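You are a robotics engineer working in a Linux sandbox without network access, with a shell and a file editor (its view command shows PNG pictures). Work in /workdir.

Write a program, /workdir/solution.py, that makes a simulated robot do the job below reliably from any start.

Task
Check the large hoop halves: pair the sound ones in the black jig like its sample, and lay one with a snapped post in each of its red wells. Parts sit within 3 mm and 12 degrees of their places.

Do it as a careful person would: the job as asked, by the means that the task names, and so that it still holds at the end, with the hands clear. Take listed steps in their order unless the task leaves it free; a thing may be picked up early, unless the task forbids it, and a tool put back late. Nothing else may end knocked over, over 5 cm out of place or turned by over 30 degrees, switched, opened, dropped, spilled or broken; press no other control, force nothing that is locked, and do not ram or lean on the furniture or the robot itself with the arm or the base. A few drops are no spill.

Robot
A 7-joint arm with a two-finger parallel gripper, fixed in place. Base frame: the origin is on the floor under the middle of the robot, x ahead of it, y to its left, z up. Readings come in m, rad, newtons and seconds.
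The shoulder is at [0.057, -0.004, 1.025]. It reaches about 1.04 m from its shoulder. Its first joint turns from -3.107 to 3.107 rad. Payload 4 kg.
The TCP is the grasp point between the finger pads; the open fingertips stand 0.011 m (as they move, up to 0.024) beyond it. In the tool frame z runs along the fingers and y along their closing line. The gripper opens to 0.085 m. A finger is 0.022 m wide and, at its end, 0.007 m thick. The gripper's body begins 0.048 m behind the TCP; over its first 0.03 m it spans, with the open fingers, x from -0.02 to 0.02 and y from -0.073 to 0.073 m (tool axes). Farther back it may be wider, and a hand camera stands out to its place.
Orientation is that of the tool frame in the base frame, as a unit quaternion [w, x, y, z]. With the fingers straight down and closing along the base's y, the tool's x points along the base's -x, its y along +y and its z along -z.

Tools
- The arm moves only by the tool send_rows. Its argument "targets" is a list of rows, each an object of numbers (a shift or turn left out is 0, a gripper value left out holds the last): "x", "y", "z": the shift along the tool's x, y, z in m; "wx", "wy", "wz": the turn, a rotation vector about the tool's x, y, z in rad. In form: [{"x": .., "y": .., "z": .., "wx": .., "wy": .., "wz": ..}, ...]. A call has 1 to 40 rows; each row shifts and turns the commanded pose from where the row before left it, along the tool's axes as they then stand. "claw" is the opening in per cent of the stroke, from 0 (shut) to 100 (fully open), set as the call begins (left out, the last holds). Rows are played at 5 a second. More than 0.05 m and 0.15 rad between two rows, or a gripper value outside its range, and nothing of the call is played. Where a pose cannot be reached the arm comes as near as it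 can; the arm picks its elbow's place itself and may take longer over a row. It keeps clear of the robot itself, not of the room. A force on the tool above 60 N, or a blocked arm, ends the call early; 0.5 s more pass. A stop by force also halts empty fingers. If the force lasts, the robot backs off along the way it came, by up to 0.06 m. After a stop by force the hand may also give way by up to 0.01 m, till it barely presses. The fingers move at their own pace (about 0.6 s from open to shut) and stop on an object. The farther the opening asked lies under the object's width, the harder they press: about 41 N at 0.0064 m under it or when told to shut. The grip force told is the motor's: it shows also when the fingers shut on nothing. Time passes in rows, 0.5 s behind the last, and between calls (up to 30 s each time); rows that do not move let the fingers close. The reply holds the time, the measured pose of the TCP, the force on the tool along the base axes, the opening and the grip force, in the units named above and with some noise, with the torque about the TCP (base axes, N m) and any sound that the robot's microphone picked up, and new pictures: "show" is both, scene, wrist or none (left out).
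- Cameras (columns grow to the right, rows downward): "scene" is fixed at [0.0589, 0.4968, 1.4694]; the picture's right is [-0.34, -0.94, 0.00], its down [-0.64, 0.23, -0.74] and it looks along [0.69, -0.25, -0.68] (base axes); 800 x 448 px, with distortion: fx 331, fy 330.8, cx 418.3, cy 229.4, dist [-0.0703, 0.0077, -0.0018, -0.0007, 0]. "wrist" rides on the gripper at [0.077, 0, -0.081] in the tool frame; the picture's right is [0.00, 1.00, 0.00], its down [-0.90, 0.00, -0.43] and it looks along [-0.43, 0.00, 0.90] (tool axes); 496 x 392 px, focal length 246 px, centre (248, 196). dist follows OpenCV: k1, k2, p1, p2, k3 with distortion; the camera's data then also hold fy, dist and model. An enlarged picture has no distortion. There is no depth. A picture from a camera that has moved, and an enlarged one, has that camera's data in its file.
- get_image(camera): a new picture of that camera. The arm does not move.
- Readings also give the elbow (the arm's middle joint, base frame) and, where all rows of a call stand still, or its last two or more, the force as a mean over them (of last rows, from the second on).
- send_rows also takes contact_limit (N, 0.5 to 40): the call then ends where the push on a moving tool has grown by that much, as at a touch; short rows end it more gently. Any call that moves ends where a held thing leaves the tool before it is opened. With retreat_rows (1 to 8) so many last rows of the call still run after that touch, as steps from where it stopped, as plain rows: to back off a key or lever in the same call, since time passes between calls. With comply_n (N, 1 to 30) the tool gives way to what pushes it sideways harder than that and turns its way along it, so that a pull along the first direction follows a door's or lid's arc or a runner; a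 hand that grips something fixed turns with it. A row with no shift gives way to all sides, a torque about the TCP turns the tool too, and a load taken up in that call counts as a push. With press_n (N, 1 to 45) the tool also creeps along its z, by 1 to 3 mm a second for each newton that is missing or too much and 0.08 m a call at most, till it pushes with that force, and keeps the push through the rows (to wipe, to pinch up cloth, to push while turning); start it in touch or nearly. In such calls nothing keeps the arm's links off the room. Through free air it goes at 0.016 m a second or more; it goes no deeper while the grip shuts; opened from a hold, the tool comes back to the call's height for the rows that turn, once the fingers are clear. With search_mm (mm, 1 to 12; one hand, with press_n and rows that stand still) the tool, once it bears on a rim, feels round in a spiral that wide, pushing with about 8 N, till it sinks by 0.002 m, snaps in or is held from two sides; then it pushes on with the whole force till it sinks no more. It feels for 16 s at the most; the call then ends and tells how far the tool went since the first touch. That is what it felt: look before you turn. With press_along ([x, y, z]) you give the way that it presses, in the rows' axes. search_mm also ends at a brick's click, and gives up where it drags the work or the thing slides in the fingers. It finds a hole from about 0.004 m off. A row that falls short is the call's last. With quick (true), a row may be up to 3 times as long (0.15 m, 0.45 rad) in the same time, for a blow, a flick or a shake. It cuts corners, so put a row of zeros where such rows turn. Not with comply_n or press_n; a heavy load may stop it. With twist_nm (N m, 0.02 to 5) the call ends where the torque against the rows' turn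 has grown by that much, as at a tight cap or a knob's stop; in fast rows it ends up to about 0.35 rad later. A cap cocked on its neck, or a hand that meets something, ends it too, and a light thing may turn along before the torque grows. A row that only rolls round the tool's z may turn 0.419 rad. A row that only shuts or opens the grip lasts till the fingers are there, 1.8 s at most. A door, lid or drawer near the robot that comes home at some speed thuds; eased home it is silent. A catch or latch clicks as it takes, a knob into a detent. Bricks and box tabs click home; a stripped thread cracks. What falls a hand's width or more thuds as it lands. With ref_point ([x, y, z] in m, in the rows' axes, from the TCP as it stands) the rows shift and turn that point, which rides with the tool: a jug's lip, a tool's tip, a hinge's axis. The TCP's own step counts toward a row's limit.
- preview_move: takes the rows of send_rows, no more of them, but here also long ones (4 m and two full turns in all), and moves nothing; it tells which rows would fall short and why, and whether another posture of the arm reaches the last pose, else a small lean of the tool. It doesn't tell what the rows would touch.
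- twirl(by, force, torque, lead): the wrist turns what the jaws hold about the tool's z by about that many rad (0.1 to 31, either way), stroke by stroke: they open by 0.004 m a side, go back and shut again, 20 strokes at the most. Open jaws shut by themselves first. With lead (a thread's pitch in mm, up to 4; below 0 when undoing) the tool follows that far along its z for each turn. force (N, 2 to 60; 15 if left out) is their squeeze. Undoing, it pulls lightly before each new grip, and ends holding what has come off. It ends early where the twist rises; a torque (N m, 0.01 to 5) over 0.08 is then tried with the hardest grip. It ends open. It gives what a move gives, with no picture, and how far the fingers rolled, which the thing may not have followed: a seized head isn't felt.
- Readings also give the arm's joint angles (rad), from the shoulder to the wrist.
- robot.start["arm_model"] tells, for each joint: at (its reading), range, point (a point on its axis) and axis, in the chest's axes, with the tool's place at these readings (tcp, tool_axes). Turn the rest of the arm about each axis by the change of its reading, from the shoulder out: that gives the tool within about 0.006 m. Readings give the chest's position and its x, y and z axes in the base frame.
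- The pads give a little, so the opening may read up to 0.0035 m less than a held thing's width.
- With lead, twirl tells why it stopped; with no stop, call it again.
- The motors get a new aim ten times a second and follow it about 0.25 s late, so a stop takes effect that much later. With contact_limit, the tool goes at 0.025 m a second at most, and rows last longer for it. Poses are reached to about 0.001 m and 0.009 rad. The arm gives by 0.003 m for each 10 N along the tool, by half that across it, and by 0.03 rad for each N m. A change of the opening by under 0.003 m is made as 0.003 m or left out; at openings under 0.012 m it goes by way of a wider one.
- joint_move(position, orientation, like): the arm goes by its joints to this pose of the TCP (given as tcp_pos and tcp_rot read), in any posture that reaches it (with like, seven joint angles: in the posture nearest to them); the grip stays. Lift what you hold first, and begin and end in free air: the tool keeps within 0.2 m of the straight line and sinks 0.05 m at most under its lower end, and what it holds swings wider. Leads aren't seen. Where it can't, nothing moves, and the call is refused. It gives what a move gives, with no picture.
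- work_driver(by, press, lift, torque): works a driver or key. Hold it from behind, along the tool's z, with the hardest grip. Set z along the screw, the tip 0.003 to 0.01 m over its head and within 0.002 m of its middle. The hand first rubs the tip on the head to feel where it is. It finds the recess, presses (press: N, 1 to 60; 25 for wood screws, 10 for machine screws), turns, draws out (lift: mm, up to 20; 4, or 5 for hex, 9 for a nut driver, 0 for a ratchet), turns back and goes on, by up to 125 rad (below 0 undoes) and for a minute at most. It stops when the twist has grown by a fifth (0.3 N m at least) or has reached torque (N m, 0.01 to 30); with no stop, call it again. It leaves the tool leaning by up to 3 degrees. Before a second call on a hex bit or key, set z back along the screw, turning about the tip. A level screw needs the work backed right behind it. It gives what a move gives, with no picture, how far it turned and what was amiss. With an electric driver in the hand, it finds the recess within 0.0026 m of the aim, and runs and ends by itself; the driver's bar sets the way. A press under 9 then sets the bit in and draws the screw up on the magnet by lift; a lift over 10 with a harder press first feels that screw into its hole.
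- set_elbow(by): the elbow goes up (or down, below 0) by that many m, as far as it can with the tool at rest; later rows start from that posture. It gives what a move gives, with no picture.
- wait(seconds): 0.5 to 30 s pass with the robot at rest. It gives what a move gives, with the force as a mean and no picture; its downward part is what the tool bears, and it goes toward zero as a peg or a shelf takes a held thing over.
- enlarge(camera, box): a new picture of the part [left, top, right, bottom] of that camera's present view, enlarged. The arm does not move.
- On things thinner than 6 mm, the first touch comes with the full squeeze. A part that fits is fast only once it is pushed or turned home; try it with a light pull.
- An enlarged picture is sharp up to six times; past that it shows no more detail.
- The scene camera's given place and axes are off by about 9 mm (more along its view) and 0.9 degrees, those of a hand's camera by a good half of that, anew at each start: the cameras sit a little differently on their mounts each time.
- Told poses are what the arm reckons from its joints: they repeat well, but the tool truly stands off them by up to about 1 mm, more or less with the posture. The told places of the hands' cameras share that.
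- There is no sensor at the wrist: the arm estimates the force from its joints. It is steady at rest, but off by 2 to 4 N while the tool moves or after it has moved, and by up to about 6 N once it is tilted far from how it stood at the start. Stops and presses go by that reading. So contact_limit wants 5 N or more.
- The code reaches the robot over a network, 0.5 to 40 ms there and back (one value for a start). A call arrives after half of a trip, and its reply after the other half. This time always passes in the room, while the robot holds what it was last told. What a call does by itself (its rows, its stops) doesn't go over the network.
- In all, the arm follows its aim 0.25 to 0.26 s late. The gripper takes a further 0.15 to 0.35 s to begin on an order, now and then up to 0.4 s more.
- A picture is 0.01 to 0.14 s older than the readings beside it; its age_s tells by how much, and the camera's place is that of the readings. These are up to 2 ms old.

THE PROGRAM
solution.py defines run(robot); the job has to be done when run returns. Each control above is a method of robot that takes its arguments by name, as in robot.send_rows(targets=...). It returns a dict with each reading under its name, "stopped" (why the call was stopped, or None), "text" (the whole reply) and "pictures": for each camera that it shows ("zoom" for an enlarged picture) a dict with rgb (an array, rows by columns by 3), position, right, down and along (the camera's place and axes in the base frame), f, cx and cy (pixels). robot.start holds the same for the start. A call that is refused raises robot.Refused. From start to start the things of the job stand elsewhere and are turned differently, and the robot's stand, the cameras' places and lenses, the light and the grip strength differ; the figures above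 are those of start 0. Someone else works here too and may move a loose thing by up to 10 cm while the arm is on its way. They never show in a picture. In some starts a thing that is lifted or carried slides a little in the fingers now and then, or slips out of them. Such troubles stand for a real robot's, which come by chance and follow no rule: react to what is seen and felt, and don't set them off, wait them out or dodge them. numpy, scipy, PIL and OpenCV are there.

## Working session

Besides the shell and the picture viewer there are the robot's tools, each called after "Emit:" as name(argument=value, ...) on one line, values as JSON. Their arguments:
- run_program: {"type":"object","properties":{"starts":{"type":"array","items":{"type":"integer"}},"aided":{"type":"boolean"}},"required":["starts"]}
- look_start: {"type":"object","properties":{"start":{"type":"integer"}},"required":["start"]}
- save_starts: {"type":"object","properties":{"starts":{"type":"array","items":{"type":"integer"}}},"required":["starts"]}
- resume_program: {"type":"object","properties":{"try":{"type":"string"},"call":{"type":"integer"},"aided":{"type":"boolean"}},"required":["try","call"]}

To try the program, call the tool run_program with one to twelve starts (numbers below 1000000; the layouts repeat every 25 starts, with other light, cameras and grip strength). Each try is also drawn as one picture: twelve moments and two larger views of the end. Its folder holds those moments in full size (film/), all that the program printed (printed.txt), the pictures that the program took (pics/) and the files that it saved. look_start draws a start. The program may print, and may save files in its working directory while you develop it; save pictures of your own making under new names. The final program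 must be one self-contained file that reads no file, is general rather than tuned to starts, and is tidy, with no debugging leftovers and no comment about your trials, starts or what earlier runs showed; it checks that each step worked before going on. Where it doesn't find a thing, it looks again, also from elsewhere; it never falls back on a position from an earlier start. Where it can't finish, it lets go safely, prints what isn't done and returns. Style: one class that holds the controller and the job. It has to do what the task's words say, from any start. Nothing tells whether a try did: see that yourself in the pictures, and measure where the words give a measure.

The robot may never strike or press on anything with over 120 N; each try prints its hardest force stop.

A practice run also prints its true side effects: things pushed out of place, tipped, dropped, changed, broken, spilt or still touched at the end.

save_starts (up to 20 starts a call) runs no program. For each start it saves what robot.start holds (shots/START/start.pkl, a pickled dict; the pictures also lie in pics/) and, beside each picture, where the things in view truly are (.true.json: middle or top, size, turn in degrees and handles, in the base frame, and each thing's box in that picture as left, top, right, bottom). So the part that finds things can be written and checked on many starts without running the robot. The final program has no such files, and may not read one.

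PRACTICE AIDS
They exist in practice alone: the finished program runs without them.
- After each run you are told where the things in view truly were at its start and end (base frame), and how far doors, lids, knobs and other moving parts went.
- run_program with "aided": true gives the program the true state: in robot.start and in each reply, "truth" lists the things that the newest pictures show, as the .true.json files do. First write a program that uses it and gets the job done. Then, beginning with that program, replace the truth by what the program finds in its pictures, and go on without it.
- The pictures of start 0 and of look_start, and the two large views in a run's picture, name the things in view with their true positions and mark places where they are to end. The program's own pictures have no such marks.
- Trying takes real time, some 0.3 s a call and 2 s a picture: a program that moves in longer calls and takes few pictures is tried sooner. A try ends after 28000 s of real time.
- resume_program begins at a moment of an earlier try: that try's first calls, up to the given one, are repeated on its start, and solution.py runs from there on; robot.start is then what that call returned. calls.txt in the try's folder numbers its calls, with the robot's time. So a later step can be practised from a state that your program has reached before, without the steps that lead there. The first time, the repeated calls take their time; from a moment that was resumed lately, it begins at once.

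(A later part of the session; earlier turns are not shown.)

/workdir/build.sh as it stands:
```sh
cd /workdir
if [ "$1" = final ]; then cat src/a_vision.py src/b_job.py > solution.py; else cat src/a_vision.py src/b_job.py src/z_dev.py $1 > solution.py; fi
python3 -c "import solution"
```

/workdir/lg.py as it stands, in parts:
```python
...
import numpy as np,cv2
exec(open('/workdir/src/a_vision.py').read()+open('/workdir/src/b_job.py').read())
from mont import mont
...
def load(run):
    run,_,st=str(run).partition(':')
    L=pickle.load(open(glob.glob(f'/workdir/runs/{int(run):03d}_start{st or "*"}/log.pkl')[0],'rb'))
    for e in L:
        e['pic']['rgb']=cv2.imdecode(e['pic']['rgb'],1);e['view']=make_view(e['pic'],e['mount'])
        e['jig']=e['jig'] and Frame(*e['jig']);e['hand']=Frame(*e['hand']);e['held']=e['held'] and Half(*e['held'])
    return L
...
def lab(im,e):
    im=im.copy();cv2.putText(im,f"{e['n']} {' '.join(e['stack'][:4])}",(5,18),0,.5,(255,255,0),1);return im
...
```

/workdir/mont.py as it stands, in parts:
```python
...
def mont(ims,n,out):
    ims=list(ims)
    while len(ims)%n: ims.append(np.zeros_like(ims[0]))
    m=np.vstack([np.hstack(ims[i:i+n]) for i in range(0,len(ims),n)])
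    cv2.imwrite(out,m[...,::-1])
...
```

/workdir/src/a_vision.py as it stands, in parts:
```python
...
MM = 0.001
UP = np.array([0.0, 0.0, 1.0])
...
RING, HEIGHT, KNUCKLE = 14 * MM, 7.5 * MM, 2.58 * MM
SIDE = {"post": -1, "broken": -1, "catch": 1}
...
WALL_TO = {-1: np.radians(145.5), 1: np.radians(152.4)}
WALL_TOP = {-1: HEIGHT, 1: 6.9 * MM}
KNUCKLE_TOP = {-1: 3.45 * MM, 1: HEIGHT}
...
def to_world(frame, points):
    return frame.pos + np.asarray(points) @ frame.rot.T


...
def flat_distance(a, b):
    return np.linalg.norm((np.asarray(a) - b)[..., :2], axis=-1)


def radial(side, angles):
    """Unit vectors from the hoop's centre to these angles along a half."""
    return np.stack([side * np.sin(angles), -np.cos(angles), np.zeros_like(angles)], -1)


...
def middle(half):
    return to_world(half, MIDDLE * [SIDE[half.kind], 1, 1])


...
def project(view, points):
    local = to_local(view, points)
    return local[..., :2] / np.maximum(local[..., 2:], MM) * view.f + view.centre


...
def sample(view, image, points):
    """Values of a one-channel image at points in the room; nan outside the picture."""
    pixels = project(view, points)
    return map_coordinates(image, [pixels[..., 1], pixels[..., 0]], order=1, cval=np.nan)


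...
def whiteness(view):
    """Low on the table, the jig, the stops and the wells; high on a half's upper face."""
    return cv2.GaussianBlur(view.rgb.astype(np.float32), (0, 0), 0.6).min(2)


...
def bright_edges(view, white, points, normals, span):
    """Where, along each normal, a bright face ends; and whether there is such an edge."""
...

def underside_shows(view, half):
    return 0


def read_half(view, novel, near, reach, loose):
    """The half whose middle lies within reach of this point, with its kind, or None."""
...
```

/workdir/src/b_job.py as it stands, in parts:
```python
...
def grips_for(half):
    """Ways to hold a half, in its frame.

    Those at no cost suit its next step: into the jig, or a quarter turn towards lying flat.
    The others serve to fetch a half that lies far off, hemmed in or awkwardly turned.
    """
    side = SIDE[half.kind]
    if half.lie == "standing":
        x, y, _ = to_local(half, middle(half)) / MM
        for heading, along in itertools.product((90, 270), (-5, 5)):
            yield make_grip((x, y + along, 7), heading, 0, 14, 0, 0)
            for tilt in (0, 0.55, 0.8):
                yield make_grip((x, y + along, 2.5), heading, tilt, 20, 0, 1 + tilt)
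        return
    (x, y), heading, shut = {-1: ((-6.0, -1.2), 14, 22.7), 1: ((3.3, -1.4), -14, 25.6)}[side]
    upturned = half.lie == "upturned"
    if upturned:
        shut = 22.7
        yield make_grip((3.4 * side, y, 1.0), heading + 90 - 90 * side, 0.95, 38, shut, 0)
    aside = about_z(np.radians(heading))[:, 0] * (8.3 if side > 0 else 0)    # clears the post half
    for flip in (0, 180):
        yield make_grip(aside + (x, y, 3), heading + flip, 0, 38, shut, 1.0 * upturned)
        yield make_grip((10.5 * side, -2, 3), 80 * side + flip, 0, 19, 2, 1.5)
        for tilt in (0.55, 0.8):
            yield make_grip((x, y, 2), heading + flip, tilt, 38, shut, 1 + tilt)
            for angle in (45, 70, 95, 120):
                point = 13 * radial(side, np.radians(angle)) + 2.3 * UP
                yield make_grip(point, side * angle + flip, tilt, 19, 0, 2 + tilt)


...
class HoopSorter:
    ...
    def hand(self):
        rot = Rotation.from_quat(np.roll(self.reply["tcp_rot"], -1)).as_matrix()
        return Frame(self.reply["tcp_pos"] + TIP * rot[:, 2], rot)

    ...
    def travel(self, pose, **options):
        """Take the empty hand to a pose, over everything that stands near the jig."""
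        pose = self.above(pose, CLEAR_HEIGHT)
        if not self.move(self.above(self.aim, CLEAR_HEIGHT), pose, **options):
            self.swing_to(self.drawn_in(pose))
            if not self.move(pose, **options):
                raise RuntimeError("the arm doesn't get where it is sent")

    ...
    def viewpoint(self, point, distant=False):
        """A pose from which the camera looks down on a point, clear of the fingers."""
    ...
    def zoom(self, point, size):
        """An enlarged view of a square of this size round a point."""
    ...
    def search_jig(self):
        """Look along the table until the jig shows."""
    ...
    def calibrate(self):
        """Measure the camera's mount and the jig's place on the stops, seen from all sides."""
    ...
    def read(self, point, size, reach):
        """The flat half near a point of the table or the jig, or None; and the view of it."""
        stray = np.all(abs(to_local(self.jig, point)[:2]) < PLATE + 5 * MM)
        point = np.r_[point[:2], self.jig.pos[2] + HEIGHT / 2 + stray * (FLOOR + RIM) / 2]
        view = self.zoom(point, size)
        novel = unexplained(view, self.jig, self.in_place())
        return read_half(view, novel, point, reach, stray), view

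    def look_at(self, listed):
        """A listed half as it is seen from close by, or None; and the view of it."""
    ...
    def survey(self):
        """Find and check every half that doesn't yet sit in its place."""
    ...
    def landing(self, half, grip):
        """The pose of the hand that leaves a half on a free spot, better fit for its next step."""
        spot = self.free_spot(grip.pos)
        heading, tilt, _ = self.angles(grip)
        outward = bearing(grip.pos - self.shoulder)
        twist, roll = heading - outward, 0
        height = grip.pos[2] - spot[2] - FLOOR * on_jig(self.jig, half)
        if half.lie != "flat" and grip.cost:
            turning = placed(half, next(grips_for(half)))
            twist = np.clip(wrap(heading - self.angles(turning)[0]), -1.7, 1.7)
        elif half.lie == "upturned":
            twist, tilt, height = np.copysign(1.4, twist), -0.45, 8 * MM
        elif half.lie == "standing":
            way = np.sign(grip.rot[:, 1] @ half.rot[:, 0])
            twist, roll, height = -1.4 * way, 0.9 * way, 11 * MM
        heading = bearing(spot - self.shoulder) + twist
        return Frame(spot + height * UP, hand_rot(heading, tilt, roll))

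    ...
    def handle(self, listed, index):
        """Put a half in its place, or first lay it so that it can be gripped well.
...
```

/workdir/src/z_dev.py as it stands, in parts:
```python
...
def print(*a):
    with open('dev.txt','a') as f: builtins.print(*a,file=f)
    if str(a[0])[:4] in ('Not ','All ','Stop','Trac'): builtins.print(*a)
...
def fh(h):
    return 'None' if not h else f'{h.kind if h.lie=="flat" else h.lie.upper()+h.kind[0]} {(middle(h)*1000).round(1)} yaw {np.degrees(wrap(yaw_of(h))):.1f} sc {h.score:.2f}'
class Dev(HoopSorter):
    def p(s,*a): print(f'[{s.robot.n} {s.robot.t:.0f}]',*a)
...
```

View /tmp/m.png

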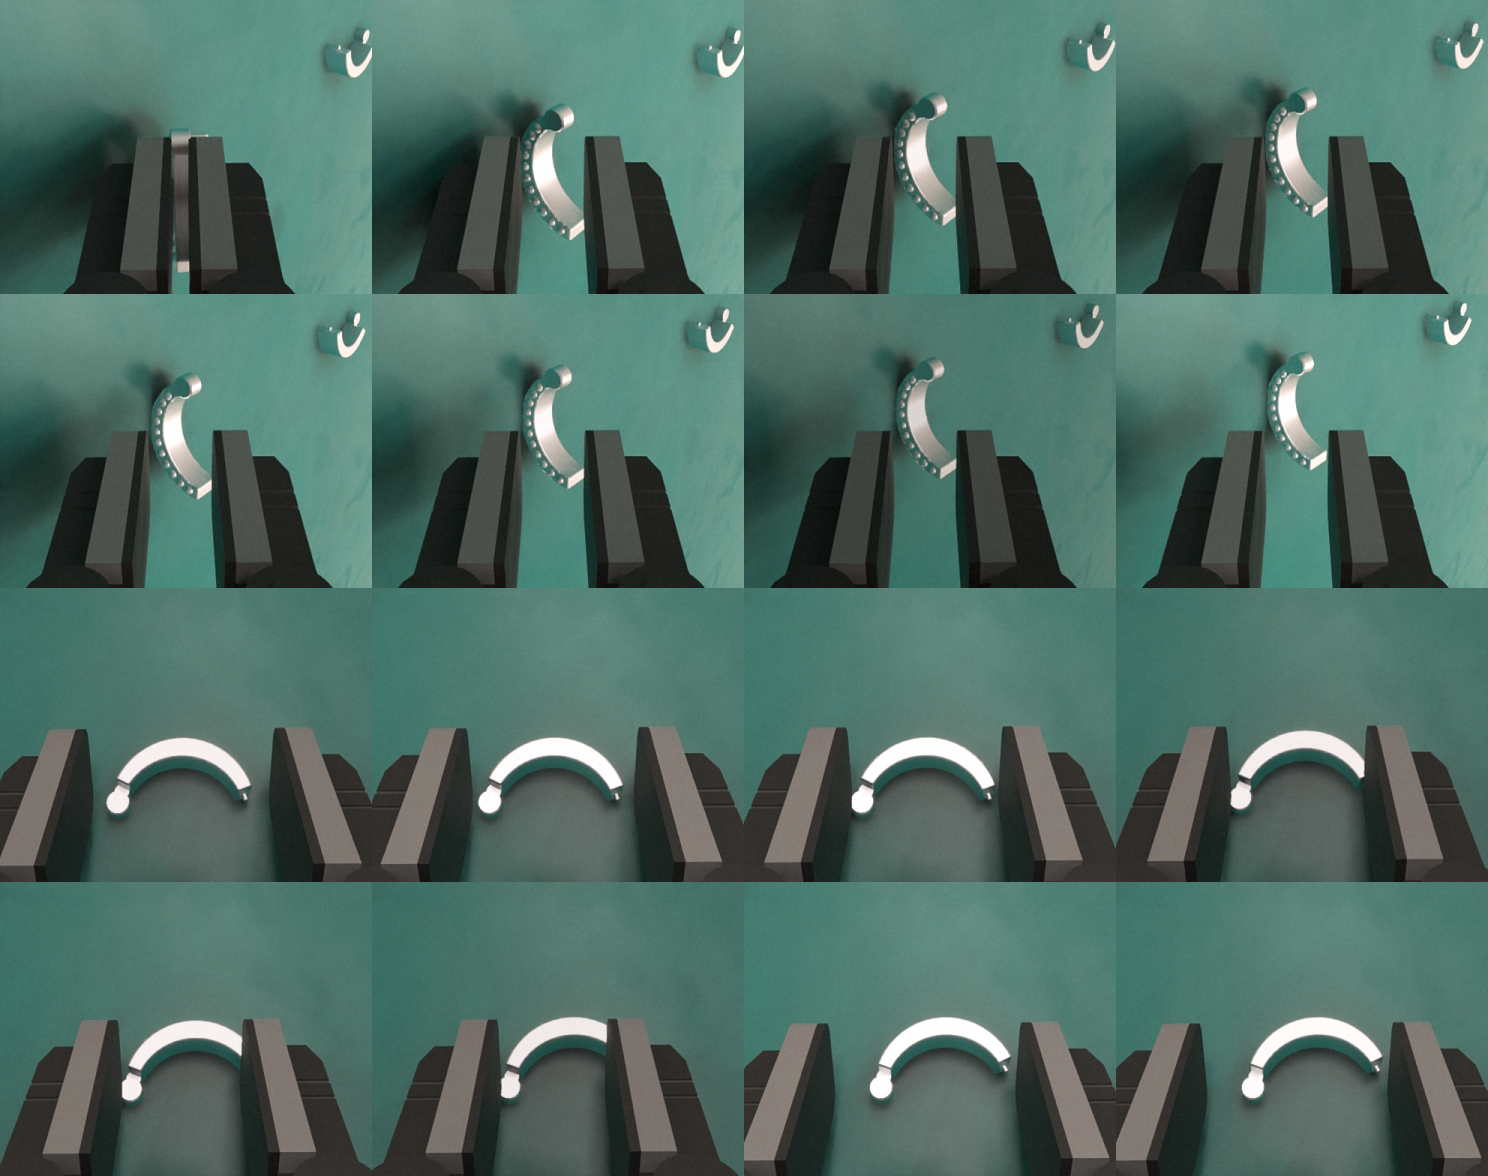

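```bash
cd /workdir && python3 - <<'EOF'
b=open('src/b_job.py').read()
b=b.replace("(3.4 * side, y, 1.0)","(7 * side, -1.7, 1)")
b=b.replace("np.copysign(1.4, twist), -0.45, 8 * MM","np.copysign(1.4, twist), -0.45, 5.5 * MM")
b=b.replace("-1.4 * way, 0.9 * way, 11 * MM","-1.4 * way, 0.8 * way, 8 * MM")
open('src/b_job.py','w').write(b)
EOF
cat > src/x3.py <<'EOF'

class Dev(Dev):
    def work(s):
        s.jig=s.search_jig(); s.calibrate(); s.survey()
        for kind in ('catch','post','broken'):
            h=min((h for h in s.loose if h.kind==kind and h.lie=='flat' and h.score>0),key=lambda h:flat_distance(h.pos,s.shoulder))
            for rep in range(2):
                s.loose=[x for x in s.loose if x is not h]+[h._replace(lie='upturned')]
                for _ in range(7):
                    if not s.handle(s.loose[-1],None): break
                P=to_world(s.hand(),.02*UP)
                s.travel(s.viewpoint(np.r_[P[:2],s.jig.pos[2]])); h,v=s.read(P,.14,.02)
                s.p('!! RESULT',kind,fh(h),[(t['name'][:4],t['tilt']) for t in s.robot.truth if flat_distance(t['centre'],P)<.03])
                if not h: break
                s.look_at(h); s.zoom(middle(h),.06); h=h._replace(score=0); s.loose.append(h)
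                s.travel(s.viewpoint(middle(h),distant=True),opening=0); s.read(middle(h),.07,.008)
EOF
sh build.sh src/x3.py
```

```text
(no output)
```

Emit:
run_program(starts=[35,39,31], aided=true)

```text
start 35: the program ran to its end; ended at 459 s after 289 calls; force stops 0; side effects: none; picture: runs/019_start35/film.png
truly, at the start (base frame, m): black pairing jig middle [0.575, 0.15, 0.767], turned -90.0 degrees; post half middle [0.469, 0.336, 0.764], turned -46.0 degrees; beaded catch half middle [0.466, 0.268, 0.764], turned 143.0 degrees; post half middle [0.471, 0.188, 0.764], turned 75.0 degrees; broken hoop half middle [0.446, 0.393, 0.764], turned -68.0 degrees; beaded catch half middle [0.471, 0.109, 0.764], turned -99.0 degrees; post half middle [0.452, 0.499, 0.764], turned 116.0 degrees; beaded catch half middle [0.55, 0.422, 0.764], turned -112.0 degrees; post half middle [0.602, 0.448, 0.764], turned 51.0 degrees; beaded catch half middle [0.394, 0.381, 0.764], turned 133.0 degrees; post half middle [0.423, 0.037, 0.764], turned 81.0 degrees; beaded catch half middle [0.622, -0.067, 0.764], turned -84.0 degrees; post half middle [0.697, -0.037, 0.764], turned -47.0 degrees; beaded catch half middle [0.488, -0.217, 0.764], turned 104.0 degrees; broken hoop half middle [0.457, -0.038, 0.764], turned 92.0 degrees; post half middle [0.513, -0.028, 0.764], turned 140.0 degrees
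truly, at the end (base frame, m): black pairing jig middle [0.575, 0.15, 0.767], turned -90.0 degrees; post half middle [0.469, 0.336, 0.764], turned -46.0 degrees; beaded catch half middle [0.466, 0.268, 0.764], turned 143.0 degrees; post half middle [0.471, 0.188, 0.764], turned 75.0 degrees; broken hoop half middle [0.446, 0.393, 0.764], turned -68.0 degrees; beaded catch half middle [0.538, 0.35, 0.764], turned 82.0 degrees; post half middle [0.452, 0.499, 0.764], turned 116.0 degrees; beaded catch half middle [0.55, 0.422, 0.764], turned -112.0 degrees; beaded catch half middle [0.394, 0.381, 0.764], turned 133.0 degrees; post half middle [0.637, -0.138, 0.764], turned -166.0 degrees; beaded catch half middle [0.622, -0.067, 0.764], turned -84.0 degrees; post half middle [0.697, -0.037, 0.764], turned -47.0 degrees; beaded catch half middle [0.488, -0.217, 0.764], turned 104.0 degrees; broken hoop half middle [0.562, -0.127, 0.764], turned -174.0 degrees; post half middle [0.513, -0.028, 0.764], turned 140.0 degrees; beaded catch half middle [0.514, -0.171, 0.764], turned 62.0 degrees
Not done: 7 of the post halves not in place.
Not done: 7 of the catch halves not in place.
Not done: 2 of the broken halves not in place.

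start 39: the program ran to its end; ended at 374 s after 198 calls; force stops 0; side effects: none; picture: runs/019_start39/film.png
truly, at the start (base frame, m): black pairing jig middle [0.725, -0.05, 0.767], turned -90.0 degrees; post half middle [0.612, -0.12, 0.764], turned -128.0 degrees; beaded catch half middle [0.613, 0.062, 0.764], turned -13.0 degrees; post half middle [0.631, -0.062, 0.764], turned -159.0 degrees; broken hoop half middle [0.627, 0.158, 0.764], turned 98.0 degrees; beaded catch half middle [0.598, 0.286, 0.764], turned 107.0 degrees; post half middle [0.754, 0.129, 0.764], turned -180.0 degrees; beaded catch half middle [0.696, 0.253, 0.764], turned -139.0 degrees; post half middle [0.723, 0.183, 0.764], turned -158.0 degrees; beaded catch half middle [0.707, 0.126, 0.764], turned -132.0 degrees; post half middle [0.78, -0.285, 0.764], turned 59.0 degrees; beaded catch half middle [0.688, -0.327, 0.764], turned 44.0 degrees; post half middle [0.683, -0.228, 0.764], turned 149.0 degrees; beaded catch half middle [0.566, -0.186, 0.764], turned 74.0 degrees; post half middle [0.634, -0.246, 0.764], turned -157.0 degrees; beaded catch half middle [0.789, -0.224, 0.764], turned -106.0 degrees
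truly, at the end (base frame, m): black pairing jig middle [0.725, -0.05, 0.767], turned -90.0 degrees; post half middle [0.61, -0.162, 0.77], turned -161.0 degrees; beaded catch half middle [0.613, 0.062, 0.764], turned -13.0 degrees; post half middle [0.631, -0.062, 0.764], turned -159.0 degrees; broken hoop half middle [0.643, 0.147, 0.769], turned 95.0 degrees; beaded catch half middle [0.598, 0.286, 0.764], turned 107.0 degrees; post half middle [0.754, 0.129, 0.764], turned -180.0 degrees; beaded catch half middle [0.696, 0.253, 0.764], turned -139.0 degrees; post half middle [0.723, 0.183, 0.764], turned -158.0 degrees; beaded catch half middle [0.707, 0.126, 0.764], turned -132.0 degrees; post half middle [0.78, -0.285, 0.764], turned 59.0 degrees; post half middle [0.683, -0.228, 0.764], turned 149.0 degrees; beaded catch half middle [0.571, -0.303, 0.764], turned 14.0 degrees; post half middle [0.634, -0.246, 0.764], turned -157.0 degrees; beaded catch half middle [0.789, -0.224, 0.764], turned -106.0 degrees; magnifying glass middle [0.845, 0.07, 0.769], turned 105.0 degrees
Not done: 7 of the post halves not in place.
Not done: 7 of the catch halves not in place.
Not done: 2 of the broken halves not in place.

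start 31: the program ran to its end; ended at 424 s after 244 calls; force stops 0; side effects: none; picture: runs/019_start31/film.png
truly, at the start (base frame, m): black pairing jig middle [0.725, 0.0, 0.767], turned -90.0 degrees; post half middle [0.617, 0.325, 0.764], turned 113.0 degrees; beaded catch half middle [0.573, 0.069, 0.764], turned 94.0 degrees; post half middle [0.751, 0.382, 0.764], turned 52.0 degrees; broken hoop half middle [0.69, 0.245, 0.764], turned 31.0 degrees; beaded catch half middle [0.569, -0.052, 0.764], turned 143.0 degrees; post half middle [0.572, 0.119, 0.764], turned -133.0 degrees; beaded catch half middle [0.738, 0.212, 0.764], turned 0.0 degrees; post half middle [0.656, 0.171, 0.764], turned -171.0 degrees; beaded catch half middle [0.562, -0.266, 0.764], turned 15.0 degrees; post half middle [0.568, 0.002, 0.764], turned -26.0 degrees; beaded catch half middle [0.641, -0.196, 0.764], turned -105.0 degrees; post half middle [0.59, -0.207, 0.764], turned 55.0 degrees; beaded catch half middle [0.68, -0.235, 0.764], turned -92.0 degrees; broken hoop half middle [0.62, 0.007, 0.764], turned 75.0 degrees; post half middle [0.633, -0.286, 0.764], turned -24.0 degrees
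truly, at the end (base frame, m): black pairing jig middle [0.725, 0.0, 0.767], turned -90.0 degrees; beaded catch half middle [0.573, 0.069, 0.764], turned 94.0 degrees; post half middle [0.751, 0.382, 0.764], turned 52.0 degrees; broken hoop half middle [0.69, 0.245, 0.764], turned 31.0 degrees; beaded catch half middle [0.568, 0.279, 0.764], turned 74.0 degrees; post half middle [0.605, 0.24, 0.764], turned -112.0 degrees; beaded catch half middle [0.738, 0.212, 0.764], turned 0.0 degrees; post half middle [0.656, 0.171, 0.764], turned -171.0 degrees; beaded catch half middle [0.562, -0.266, 0.764], turned 15.0 degrees; post half middle [0.593, 0.101, 0.764], turned -60.0 degrees; beaded catch half middle [0.641, -0.196, 0.764], turned -105.0 degrees; post half middle [0.59, -0.207, 0.764], turned 55.0 degrees; beaded catch half middle [0.68, -0.235, 0.764], turned -92.0 degrees; broken hoop half middle [0.61, -0.142, 0.764], turned 118.0 degrees; post half middle [0.633, -0.286, 0.764], turned -24.0 degrees; beaded catch half middle [0.696, -0.168, 0.764], turned 62.0 degrees
Not done: 7 of the post halves not in place.
Not done: 7 of the catch halves not in place.
Not done: 2 of the broken halves not in place.
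```

```bash
cd /workdir && for s in 35 39 31; do echo == $s; grep -vE 'drift|read|HANDLE|SURVEY|calib|SETBACK|LOOK up|Not done' runs/019_start$s/dev.txt | cut -c1-130; done
```

```text
== 35
[35 60]  GRIP (1.0, array([ 1.18, -0.  ,  0.  ]), 0.038) r 0.426
[42 71]  pick 0.0312 33.5 z 3.3
[55 97]  pick 0.0312 33.7 z 10.3
[61 109]  LOOK standing STANDINGc [489.6 446.3 764. ] yaw 130.8 sc 0.00 False | T beaded [0.489, 0.445, 0.769] -141.0 90
[67 120]  pick 0.004 38.4 z 7.9
[73 134] !! RESULT catch broken [543.6 344.1 764. ] yaw 168.7 sc 0.77 [('bead', 180)]
[87 154]  pick 0.0291 25.0 z 10.2
[93 166]  LOOK standing STANDINGc [481.9 457.3 764. ] yaw -28.2 sc 0.00 False | T beaded [0.482, 0.456, 0.769] -119.0 90
[99 177]  pick 0.004 39.1 z 7.5
[105 192] !! RESULT catch catch [539.  351.2 764. ] yaw 82.2 sc 1.00 [('bead', 0)]
[112 200]  GRIP (1.5, array([ 0.02, -0.  ,  0.  ]), 0.019) r 0.361
[119 211]  pick 0.0104 32.8 z 3.2
[125 222]  GRIP (1.0, array([-0.28, -0.  ,  0.  ]), 0.038) r 0.506
[132 232]  pick 0.0284 20.8 z 3.7
[138 239]  GRIP (1.0, array([-0.13, -0.  ,  0.  ]), 0.038) r 0.498
[145 249]  pick 0.0284 22.1 z 3.6
[151 257]  GRIP (1.0, array([-0.25, -0.  ,  0.  ]), 0.038) r 0.51
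[156 263]  PICKFAIL 0.0372 0.0 z 22.8
[158 265] !! RESULT post None []
[167 280]  pick 0.0288 22.4 z 10.8
[173 292]  LOOK standing STANDINGc [ 570.2 -122.1  764. ] yaw -90.0 sc 0.00 False | T broken [0.569, -0.122, 0.769] 0.0 90
[179 303]  pick 0.004 38.8 z 7.2
   !! 183 send_rows ['out of reach, approached as far as the arm can: row 1 (row 1: joint 4, 5 at its end (1 is at the shoulder); 
[185 317] !! RESULT broken catch [520.6 -85.2 764. ] yaw 30.0 sc 0.83 [('brok', 180)]
[192 324]  GRIP (1.0, array([ 0.39, -0.  ,  0.  ]), 0.038) r 0.456
[199 335]  pick 0.0308 34.0 z 3.1
[205 343]  GRIP (1.55, array([-0.28,  0.55, -0.  ]), 0.038) r 0.505
[212 353]  pick 0.0308 34.2 z 7.9
[218 362]  GRIP (1.0, array([-0.15, -0.  ,  0.  ]), 0.038) r 0.492
[225 372]  pick 0.0308 33.7 z 3.5
[231 379]  GRIP (1.55, array([-0.28,  0.55,  0.  ]), 0.038) r 0.505
[238 390]  pick 0.0308 34.2 z 7.7
[244 398]  GRIP (1.0, array([-0.28, -0.  ,  0.  ]), 0.038) r 0.493
[251 408]  pick 0.0308 33.7 z 3.3
[257 416]  GRIP (1.55, array([-0.11,  0.55, -0.  ]), 0.038) r 0.505
[264 427]  pick 0.0308 33.6 z 8.1
[270 435]  GRIP (1.0, array([-0.26, -0.  ,  0.  ]), 0.038) r 0.492
[277 446]  pick 0.0308 33.9 z 3.5
[283 453] !! RESULT broken catch [ 562.4 -127.1  764. ] yaw 7.0 sc 0.88 [('brok', 180)]
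== 39
[35 62]  GRIP (1.5, array([-0.45, -0.  ,  0.  ]), 0.019) r 0.539
[42 73]  pick 0.0108 28.8 z 2.6
[55 96]  pick 0.0313 34.3 z 10.5
[61 110]  LOOK standing STANDINGc [ 571.2 -244.2  763.9] yaw -96.6 sc 0.00 False | T beaded [0.573, -0.244, 0.769] -9.0 90
[67 122]  pick 0.008 35.7 z 7.2
[73 136] !! RESULT catch broken [ 570.1 -304.5  763.9] yaw 132.2 sc 0.83 [('bead', 180)]
[87 155]  pick 0.0292 28.3 z 10.5
[93 169]  LOOK standing STANDINGc [ 579.3 -223.3  763.9] yaw -94.9 sc 0.00 False | T beaded [0.579, -0.223, 0.769] 175.0 90
[99 182]  pick 0.0039 32.2 z 7.4
[105 196] !! RESULT catch catch [ 572.  -303.7  763.9] yaw 14.4 sc 1.00 [('bead', 0)]
   !! 115 send_rows ['out of reach, approached as far as the arm can: row 13 (row 13: joint 7 at its end (1 is at the shoulder); s
[121 227]  pick 0.0288 21.4 z 10.7
[127 238]  LOOK standing STANDINGc [ 586.3 -192.4  763.9] yaw 67.4 sc 0.00 False | T post h [0.588, -0.193, 0.77] 157.0 90
[133 249]  pick 0.008 35.7 z 7.1
   !! 134 send_rows ['stopped in row 14: the held thing left the tool; the commanded pose is now the measured one'] [0.5997, -0.13
[134 253]  RELEASE-EMPTY 0.0 28.5 [ 0.609  -0.1465  0.7887]
[138 259] !! RESULT post None [('post', 90)]
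[147 277]  pick 0.0288 21.8 z 10.7
[153 289]  LOOK standing STANDINGc [615.5 217.9 763.9] yaw -55.8 sc 0.00 False | T broken [0.615, 0.217, 0.769] 34.0 90
[159 301]  pick 0.0039 32.1 z 7.2
[165 314] !! RESULT broken catch [628.2 153.3 763.9] yaw 62.4 sc 0.88 [('brok', 180)]
[179 335]  pick 0.0308 34.9 z 10.2
[185 348]  LOOK standing STANDINGc [619.2 226.  763.9] yaw 103.2 sc 0.00 False | T broken [0.619, 0.226, 0.769] 13.0 90
[191 358]  pick 0.0039 31.8 z 7.4
[197 372] !! RESULT broken None [('brok', 90)]
== 31
[36 61]  GRIP (1.5, array([ 0.76, -0.  ,  0.  ]), 0.019) r 0.517
[43 73]  pick 0.0109 31.0 z 3.4
[56 99]  pick 0.0313 38.2 z 9.6
[62 112]  LOOK standing STANDINGc [610.  223.1 763.8] yaw -55.2 sc 0.00 False | T beaded [0.612, 0.225, 0.769] 33.0 90
[68 121]  pick 0.008 38.6 z 6.8
[74 135] !! RESULT catch broken [568.7 277.9 763.8] yaw -167.4 sc 0.83 [('bead', 180)]
[88 155]  pick 0.0292 30.4 z 10.3
[94 169]  LOOK standing STANDINGc [613.9 227.3 763.8] yaw -50.0 sc 0.00 False | T beaded [0.613, 0.227, 0.769] -141.0 90
[100 179]  pick 0.0041 34.8 z 7.4
[106 193] !! RESULT catch catch [568.9 279.4 763.8] yaw 73.7 sc 1.00 [('bead', 0)]
[113 201]  GRIP (1.0, array([-0.2, -0. ,  0. ]), 0.038) r 0.514
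[120 213]  pick 0.0284 22.9 z 3.2
   !! 121 send_rows ['out of reach, approached as far as the arm can: row 11 (row 11: joint 7 at its end (1 is at the shoulder); s
   !! 122 send_rows ['out of reach, approached as far as the arm can: row 1 (row 1: joint 7 at its end (1 is at the shoulder); sho
[128 224] !! RESULT post post [573.3 121.1 763.8] yaw -132.8 sc 0.89 [('post', 0)]
[135 231]  GRIP (1.5, array([-0.57, -0.  ,  0.  ]), 0.019) r 0.524
[142 242]  pick 0.0109 30.4 z 3.2
[156 265]  pick 0.0287 22.2 z 10.4
[162 279]  LOOK standing STANDINGc [576.3 187.7 763.8] yaw -57.3 sc 0.00 False | T post h [0.576, 0.188, 0.77] 33.0 90
[168 289]  pick 0.0041 35.5 z 7.4
[174 302] !! RESULT post catch [607.5 241.6 763.8] yaw 68.8 sc 0.88 [('post', 180)]
[188 324]  pick 0.0284 23.4 z 10.2
[194 336]  LOOK standing STANDINGc [619.2 -73.4 763.8] yaw -85.0 sc 0.00 False | T broken [0.619, -0.073, 0.769] 5.0 90
[200 346]  pick 0.0041 35.0 z 7.1
[206 360] !! RESULT broken catch [ 609.6 -134.6  763.8] yaw 30.6 sc 0.88 [('brok', 180)]
[220 380]  pick 0.0308 37.8 z 10.2
[226 394]  LOOK standing STANDINGc [616.  -66.1 763.8] yaw 75.5 sc 0.00 False | T broken [0.616, -0.066, 0.769] -15.0 90
[232 405]  pick 0.0041 34.1 z 7.3
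[238 418] !! RESULT broken broken [ 610.4 -142.8  763.8] yaw 118.0 sc 0.87 [('brok', 0)]
```

```bash
cd /workdir && grep -h 'out of reach' runs/019_start*/dev.txt runs/013_start*/dev.txt runs/010_start*/*.txt| cut -c1-420; python3 - <<'EOF'
import pickle
s=pickle.load(open('shots/0/start.pkl','rb')) if __import__('os').path.exists('shots/0/start.pkl') else pickle.load(open('shots/1/start.pkl','rb'))
print(s['arm_model']['range'])
EOF
cat > t14.py <<'EOF'
from lg import *
ims=[]
for r in ('19:35','19:39','19:31','16:10'):
    for e in load(r):
        if e['cam']=='zoom' and 'look_at' in e['stack']:
            t=min((t for t in e['truth'] if 'half' in t['name']),key=lambda t:flat_distance(t['centre'],e['point']))
            if t['tilt']>170:
                v=e['view'];c=project(v,t['centre']).astype(int)
                ims.append((r,t['name'],lab(cv2.resize(v.rgb[c[1]-75:c[1]+75,c[0]-75:c[0]+75],None,fx=2.5,fy=2.5,interpolation=cv2.INTER_CUBIC),e)))
u={}
for r,n,im in ims: u.setdefault((r,n),im)
mont(list(u.values()),4,'/tmp/m.png');print(list(u))
EOF
python3 t14.py
```

```text
   !! 121 send_rows ['out of reach, approached as far as the arm can: row 11 (row 11: joint 7 at its end (1 is at the shoulder); short by 0.013 m and 0.14 rad)'] [0.5928, 0.1176, 0.8222] 0.0284 [-0.34, 1.517, -1.796, 1.422, -1.592, -1.799, 3.061]
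   !! 122 send_rows ['out of reach, approached as far as the arm can: row 1 (row 1: joint 7 at its end (1 is at the shoulder); short by 0.014 m and 0.14 rad)'] [0.5928, 0.1176, 0.8224] 0.0284 [-0.342, 1.515, -1.794, 1.424, -1.592, -1.798, 3.061]
   !! 183 send_rows ['out of reach, approached as far as the arm can: row 1 (row 1: joint 4, 5 at its end (1 is at the shoulder); short by 0.012 m and 0.0 rad)'] [0.5045, -0.0894, 0.7924] 0.0128 [-0.646, 0.85, -0.377, 2.529, -3.07, 0.927, 1.99]
   !! 115 send_rows ['out of reach, approached as far as the arm can: row 13 (row 13: joint 7 at its end (1 is at the shoulder); short by 0.004 m and 0.105 rad)'] [0.5843, -0.1471, 0.8748] 0.038 [-1.161, 1.653, -2.012, 1.792, -1.538, -1.466, 3.058]
   !! 46 send_rows ['out of reach, approached as far as the arm can: row 1 (row 1: joint 6 at its end (1 is at the shoulder); short by 0.013 m and 0.0 rad)'] [0.5603, 0.254, 0.8198] 0.038 [0.176, 1.468, -0.592, 0.276, 0.049, 2.042, 2.344]
[[-3.05433, 3.05433], [-2.19911, 2.19911], [-3.05433, 3.05433], [0.03491, 2.53073], [-3.05433, 3.05433], [-2.04204, 2.04204], [-3.05433, 3.05433]]
[('19:35', 'beaded catch half'), ('19:35', 'broken hoop half'), ('19:39', 'beaded catch half'), ('19:39', 'broken hoop half'), ('19:31', 'beaded catch half'), ('19:31', 'post half'), ('19:31', 'broken hoop half'), ('16:10', 'broken hoop half')]
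```

View /tmp/m.png

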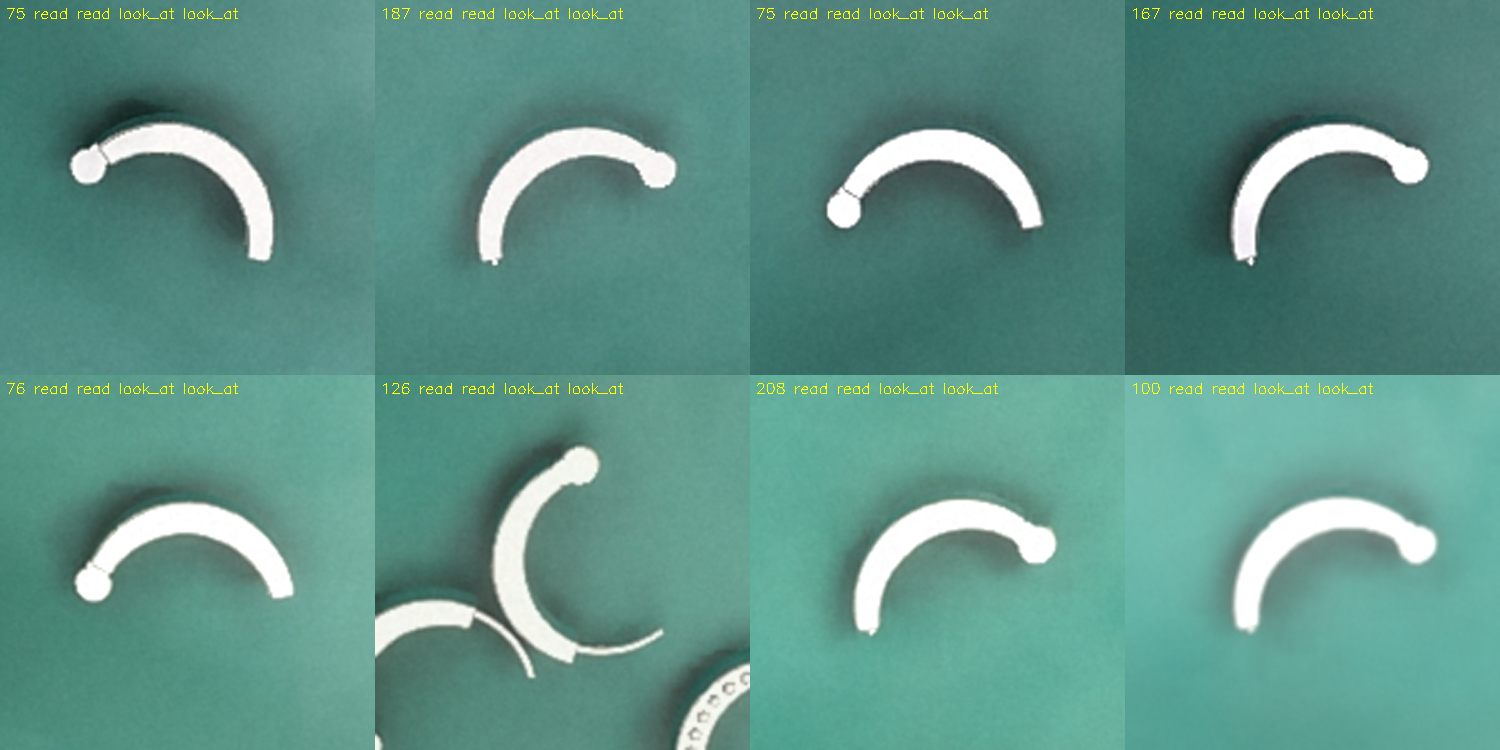

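```bash
cd /workdir && cat > t15.py <<'EOF'
from lg import *
from multiprocessing import Pool
def measure(view,half):
    white=whiteness(view); side=SIDE[half.kind]
    res=[]
    ang=np.radians(np.arange(136,162,.5))
    lines=sample(view,white,to_world(half,radial(side,ang)[:,None]*(RING+np.array([[-1.0],[1.0]])*MM)+WALL_TOP[side]*UP))
    p=lines.min(1)
    hi=p[:16].max();lo=p[-12:].min()
    return (p[24:29].mean()-lo)/(hi-lo+1e-6)
def job(r):
    out=[]
    for e in load(r):
        if e['cam']=='zoom' and 'read' in e['stack'] and e['truth']:
            T=[t for t in e['truth'] if 'half' in t['name']]
            if not T: continue
            t=min(T,key=lambda t:flat_distance(t['centre'],e['point']))
            if flat_distance(t['centre'],e['point'])>.01: continue
            v=e['view'];h=read_half(v,whiteness(v),e['point'],.008,t['centre'][2]>.766)
            if h: out.append((r,e['n'],'close' if np.linalg.norm(v.pos-e['point'])<.29 else 'far',t['name'][:4],t['tilt'],h.kind,h.score,measure(v,h)))
    return out
if __name__=='__main__':
    R=['19:35','19:39','19:31','16:10']+[f'13:{i}' for i in range(9,20)]
    A=sum(Pool(8).map(job,R),[])
    pickle.dump(A,open('/tmp/A.pkl','wb'))
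    for key in sorted({(a[2],a[3],round(a[4]/90),a[5]) for a in A}):
        B=[a for a in A if (a[2],a[3],round(a[4]/90),a[5])==key];m=np.array([b[7] for b in B])
        print(key,len(B),np.percentile(m,[0,5,50,95,100]).round(2),B[m.argmin()][:2],B[m.argmax()][:2])
EOF
nproc; time OMP_NUM_THREADS=1 python3 t15.py
```

```text
2
('close', 'bead', 0, 'catch') 104 [0.86 0.9  0.94 0.98 1.02] ('13:15', 52) ('13:11', 197)
('close', 'bead', 2, 'broken') 9 [0.02 0.02 0.9  0.92 0.93] ('19:35', 73) ('19:39', 75)
('close', 'brok', 0, 'broken') 45 [-0.01 -0.01  0.04  0.1   0.12] ('13:11', 351) ('13:15', 294)
('close', 'brok', 2, 'catch') 18 [0.01 0.01 0.03 0.91 0.93] ('19:39', 165) ('19:35', 244)
('close', 'post', 0, 'post') 114 [-0.03 -0.01  0.03  0.13  0.41] ('16:10', 57) ('13:10', 232)
('close', 'post', 2, 'catch') 2 [-0.   -0.    0.01  0.02  0.02] ('19:31', 174) ('19:31', 176)
('far', 'bead', 0, 'catch') 141 [0.05 0.94 0.98 1.01 1.06] ('13:17', 13) ('13:14', 17)
('far', 'bead', 2, 'broken') 3 [0.04 0.13 0.97 0.98 0.98] ('19:35', 78) ('19:31', 79)
('far', 'brok', 0, 'broken') 86 [nan nan nan nan nan] ('13:12', 25) ('13:12', 25)
('far', 'brok', 2, 'catch') 4 [-0.01 -0.01  0.    0.83  0.98] ('19:39', 170) ('19:35', 190)
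('far', 'post', 0, 'broken') 4 [0.02 0.05 0.24 0.29 0.29] ('13:13', 12) ('13:9', 12)
('far', 'post', 0, 'post') 150 [-0.11 -0.02  0.03  0.11  0.41] ('19:39', 25) ('13:18', 195)
('far', 'post', 2, 'catch') 1 [0.05 0.05 0.05 0.05 0.05] ('19:31', 179) ('19:31', 179)
real	2m47.186s
user	4m20.104s
sys	0m7.006s
```

```bash
cd /workdir && python3 - <<'EOF'
a=open('src/a_vision.py').read()
a=a.replace('''def underside_shows(view, half):
    return 0
''','''def underside_shows(view, white, half):
    """Near 0 for a half that lies right way up, near 1 for an upturned one.

    Upturned, it has the shape of the other hand of half, but its own length.
    """
    side = SIDE[half.kind]
    angles = np.array([-KNUCKLE / RING, WALL_TO[side], WALL_TO[side]])
    ends = (radial(side, angles) * (RING + np.array([[0], [-MM], [MM]]))
            + np.outer([KNUCKLE_TOP[side], WALL_TOP[side], WALL_TOP[side]], UP))
    ends = to_world(half, ends)
    onward = radial(side, angles + np.sign(angles) * np.pi / 2) @ half.rot.T
    edges, found = bright_edges(view, white, ends, onward, 2.8 * MM)
    knuckle, *tip = ((edges - ends) * onward).sum(1)
    return found.all() * (knuckle + np.mean(tip)) / RING / (WALL_TO[-side] - WALL_TO[side])
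''')
open('src/a_vision.py','w').write(a)
t=open('t15.py').read()
t=t.replace("h.score,measure(v,h))","h.score,underside_shows(v,whiteness(v),h),tuple(h))")
open('t15.py','w').write(t.replace('Pool(8)','Pool(2)'))
EOF
time OMP_NUM_THREADS=1 python3 t15.py
```

```text
('close', 'bead', 0, 'catch') 104 [-0.13 -0.09  0.05  0.17  0.24] ('13:10', 289) ('13:9', 170)
('close', 'bead', 2, 'broken') 9 [0.75 0.79 0.9  0.92 0.93] ('19:35', 73) ('19:31', 81)
('close', 'brok', 0, 'broken') 45 [-0.2  -0.16 -0.02  0.34  0.43] ('13:9', 40) ('13:16', 588)
('close', 'brok', 2, 'catch') 18 [0.87 0.93 1.08 1.17 1.18] ('16:10', 98) ('19:35', 283)
('close', 'post', 0, 'post') 114 [-0.28 -0.2  -0.06  0.07  0.23] ('13:9', 125) ('13:9', 225)
('close', 'post', 2, 'catch') 2 [0.   0.05 0.49 0.94 0.98] ('19:31', 174) ('19:31', 176)
('far', 'bead', 0, 'catch') 141 [-0.32 -0.12  0.06  0.21  0.66] ('13:10', 29) ('13:19', 11)
('far', 'bead', 2, 'broken') 3 [0.85 0.85 0.87 0.88 0.88] ('19:35', 78) ('19:31', 79)
('far', 'brok', 0, 'broken') 86 [-0.19 -0.17 -0.06  0.55  0.72] ('13:16', 341) ('19:31', 24)
('far', 'brok', 2, 'catch') 4 [1.01 1.01 1.09 1.18 1.18] ('19:31', 211) ('19:39', 170)
('far', 'post', 0, 'broken') 4 [-0.25 -0.23  0.08  0.55  0.6 ] ('13:13', 12) ('13:9', 12)
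('far', 'post', 0, 'post') 150 [-0.25 -0.19 -0.07  0.46  0.91] ('19:39', 15) ('13:10', 24)
('far', 'post', 2, 'catch') 1 [1.03 1.03 1.03 1.03 1.03] ('19:31', 179) ('19:31', 179)
real	2m7.222s
user	4m1.825s
sys	0m5.386s
```

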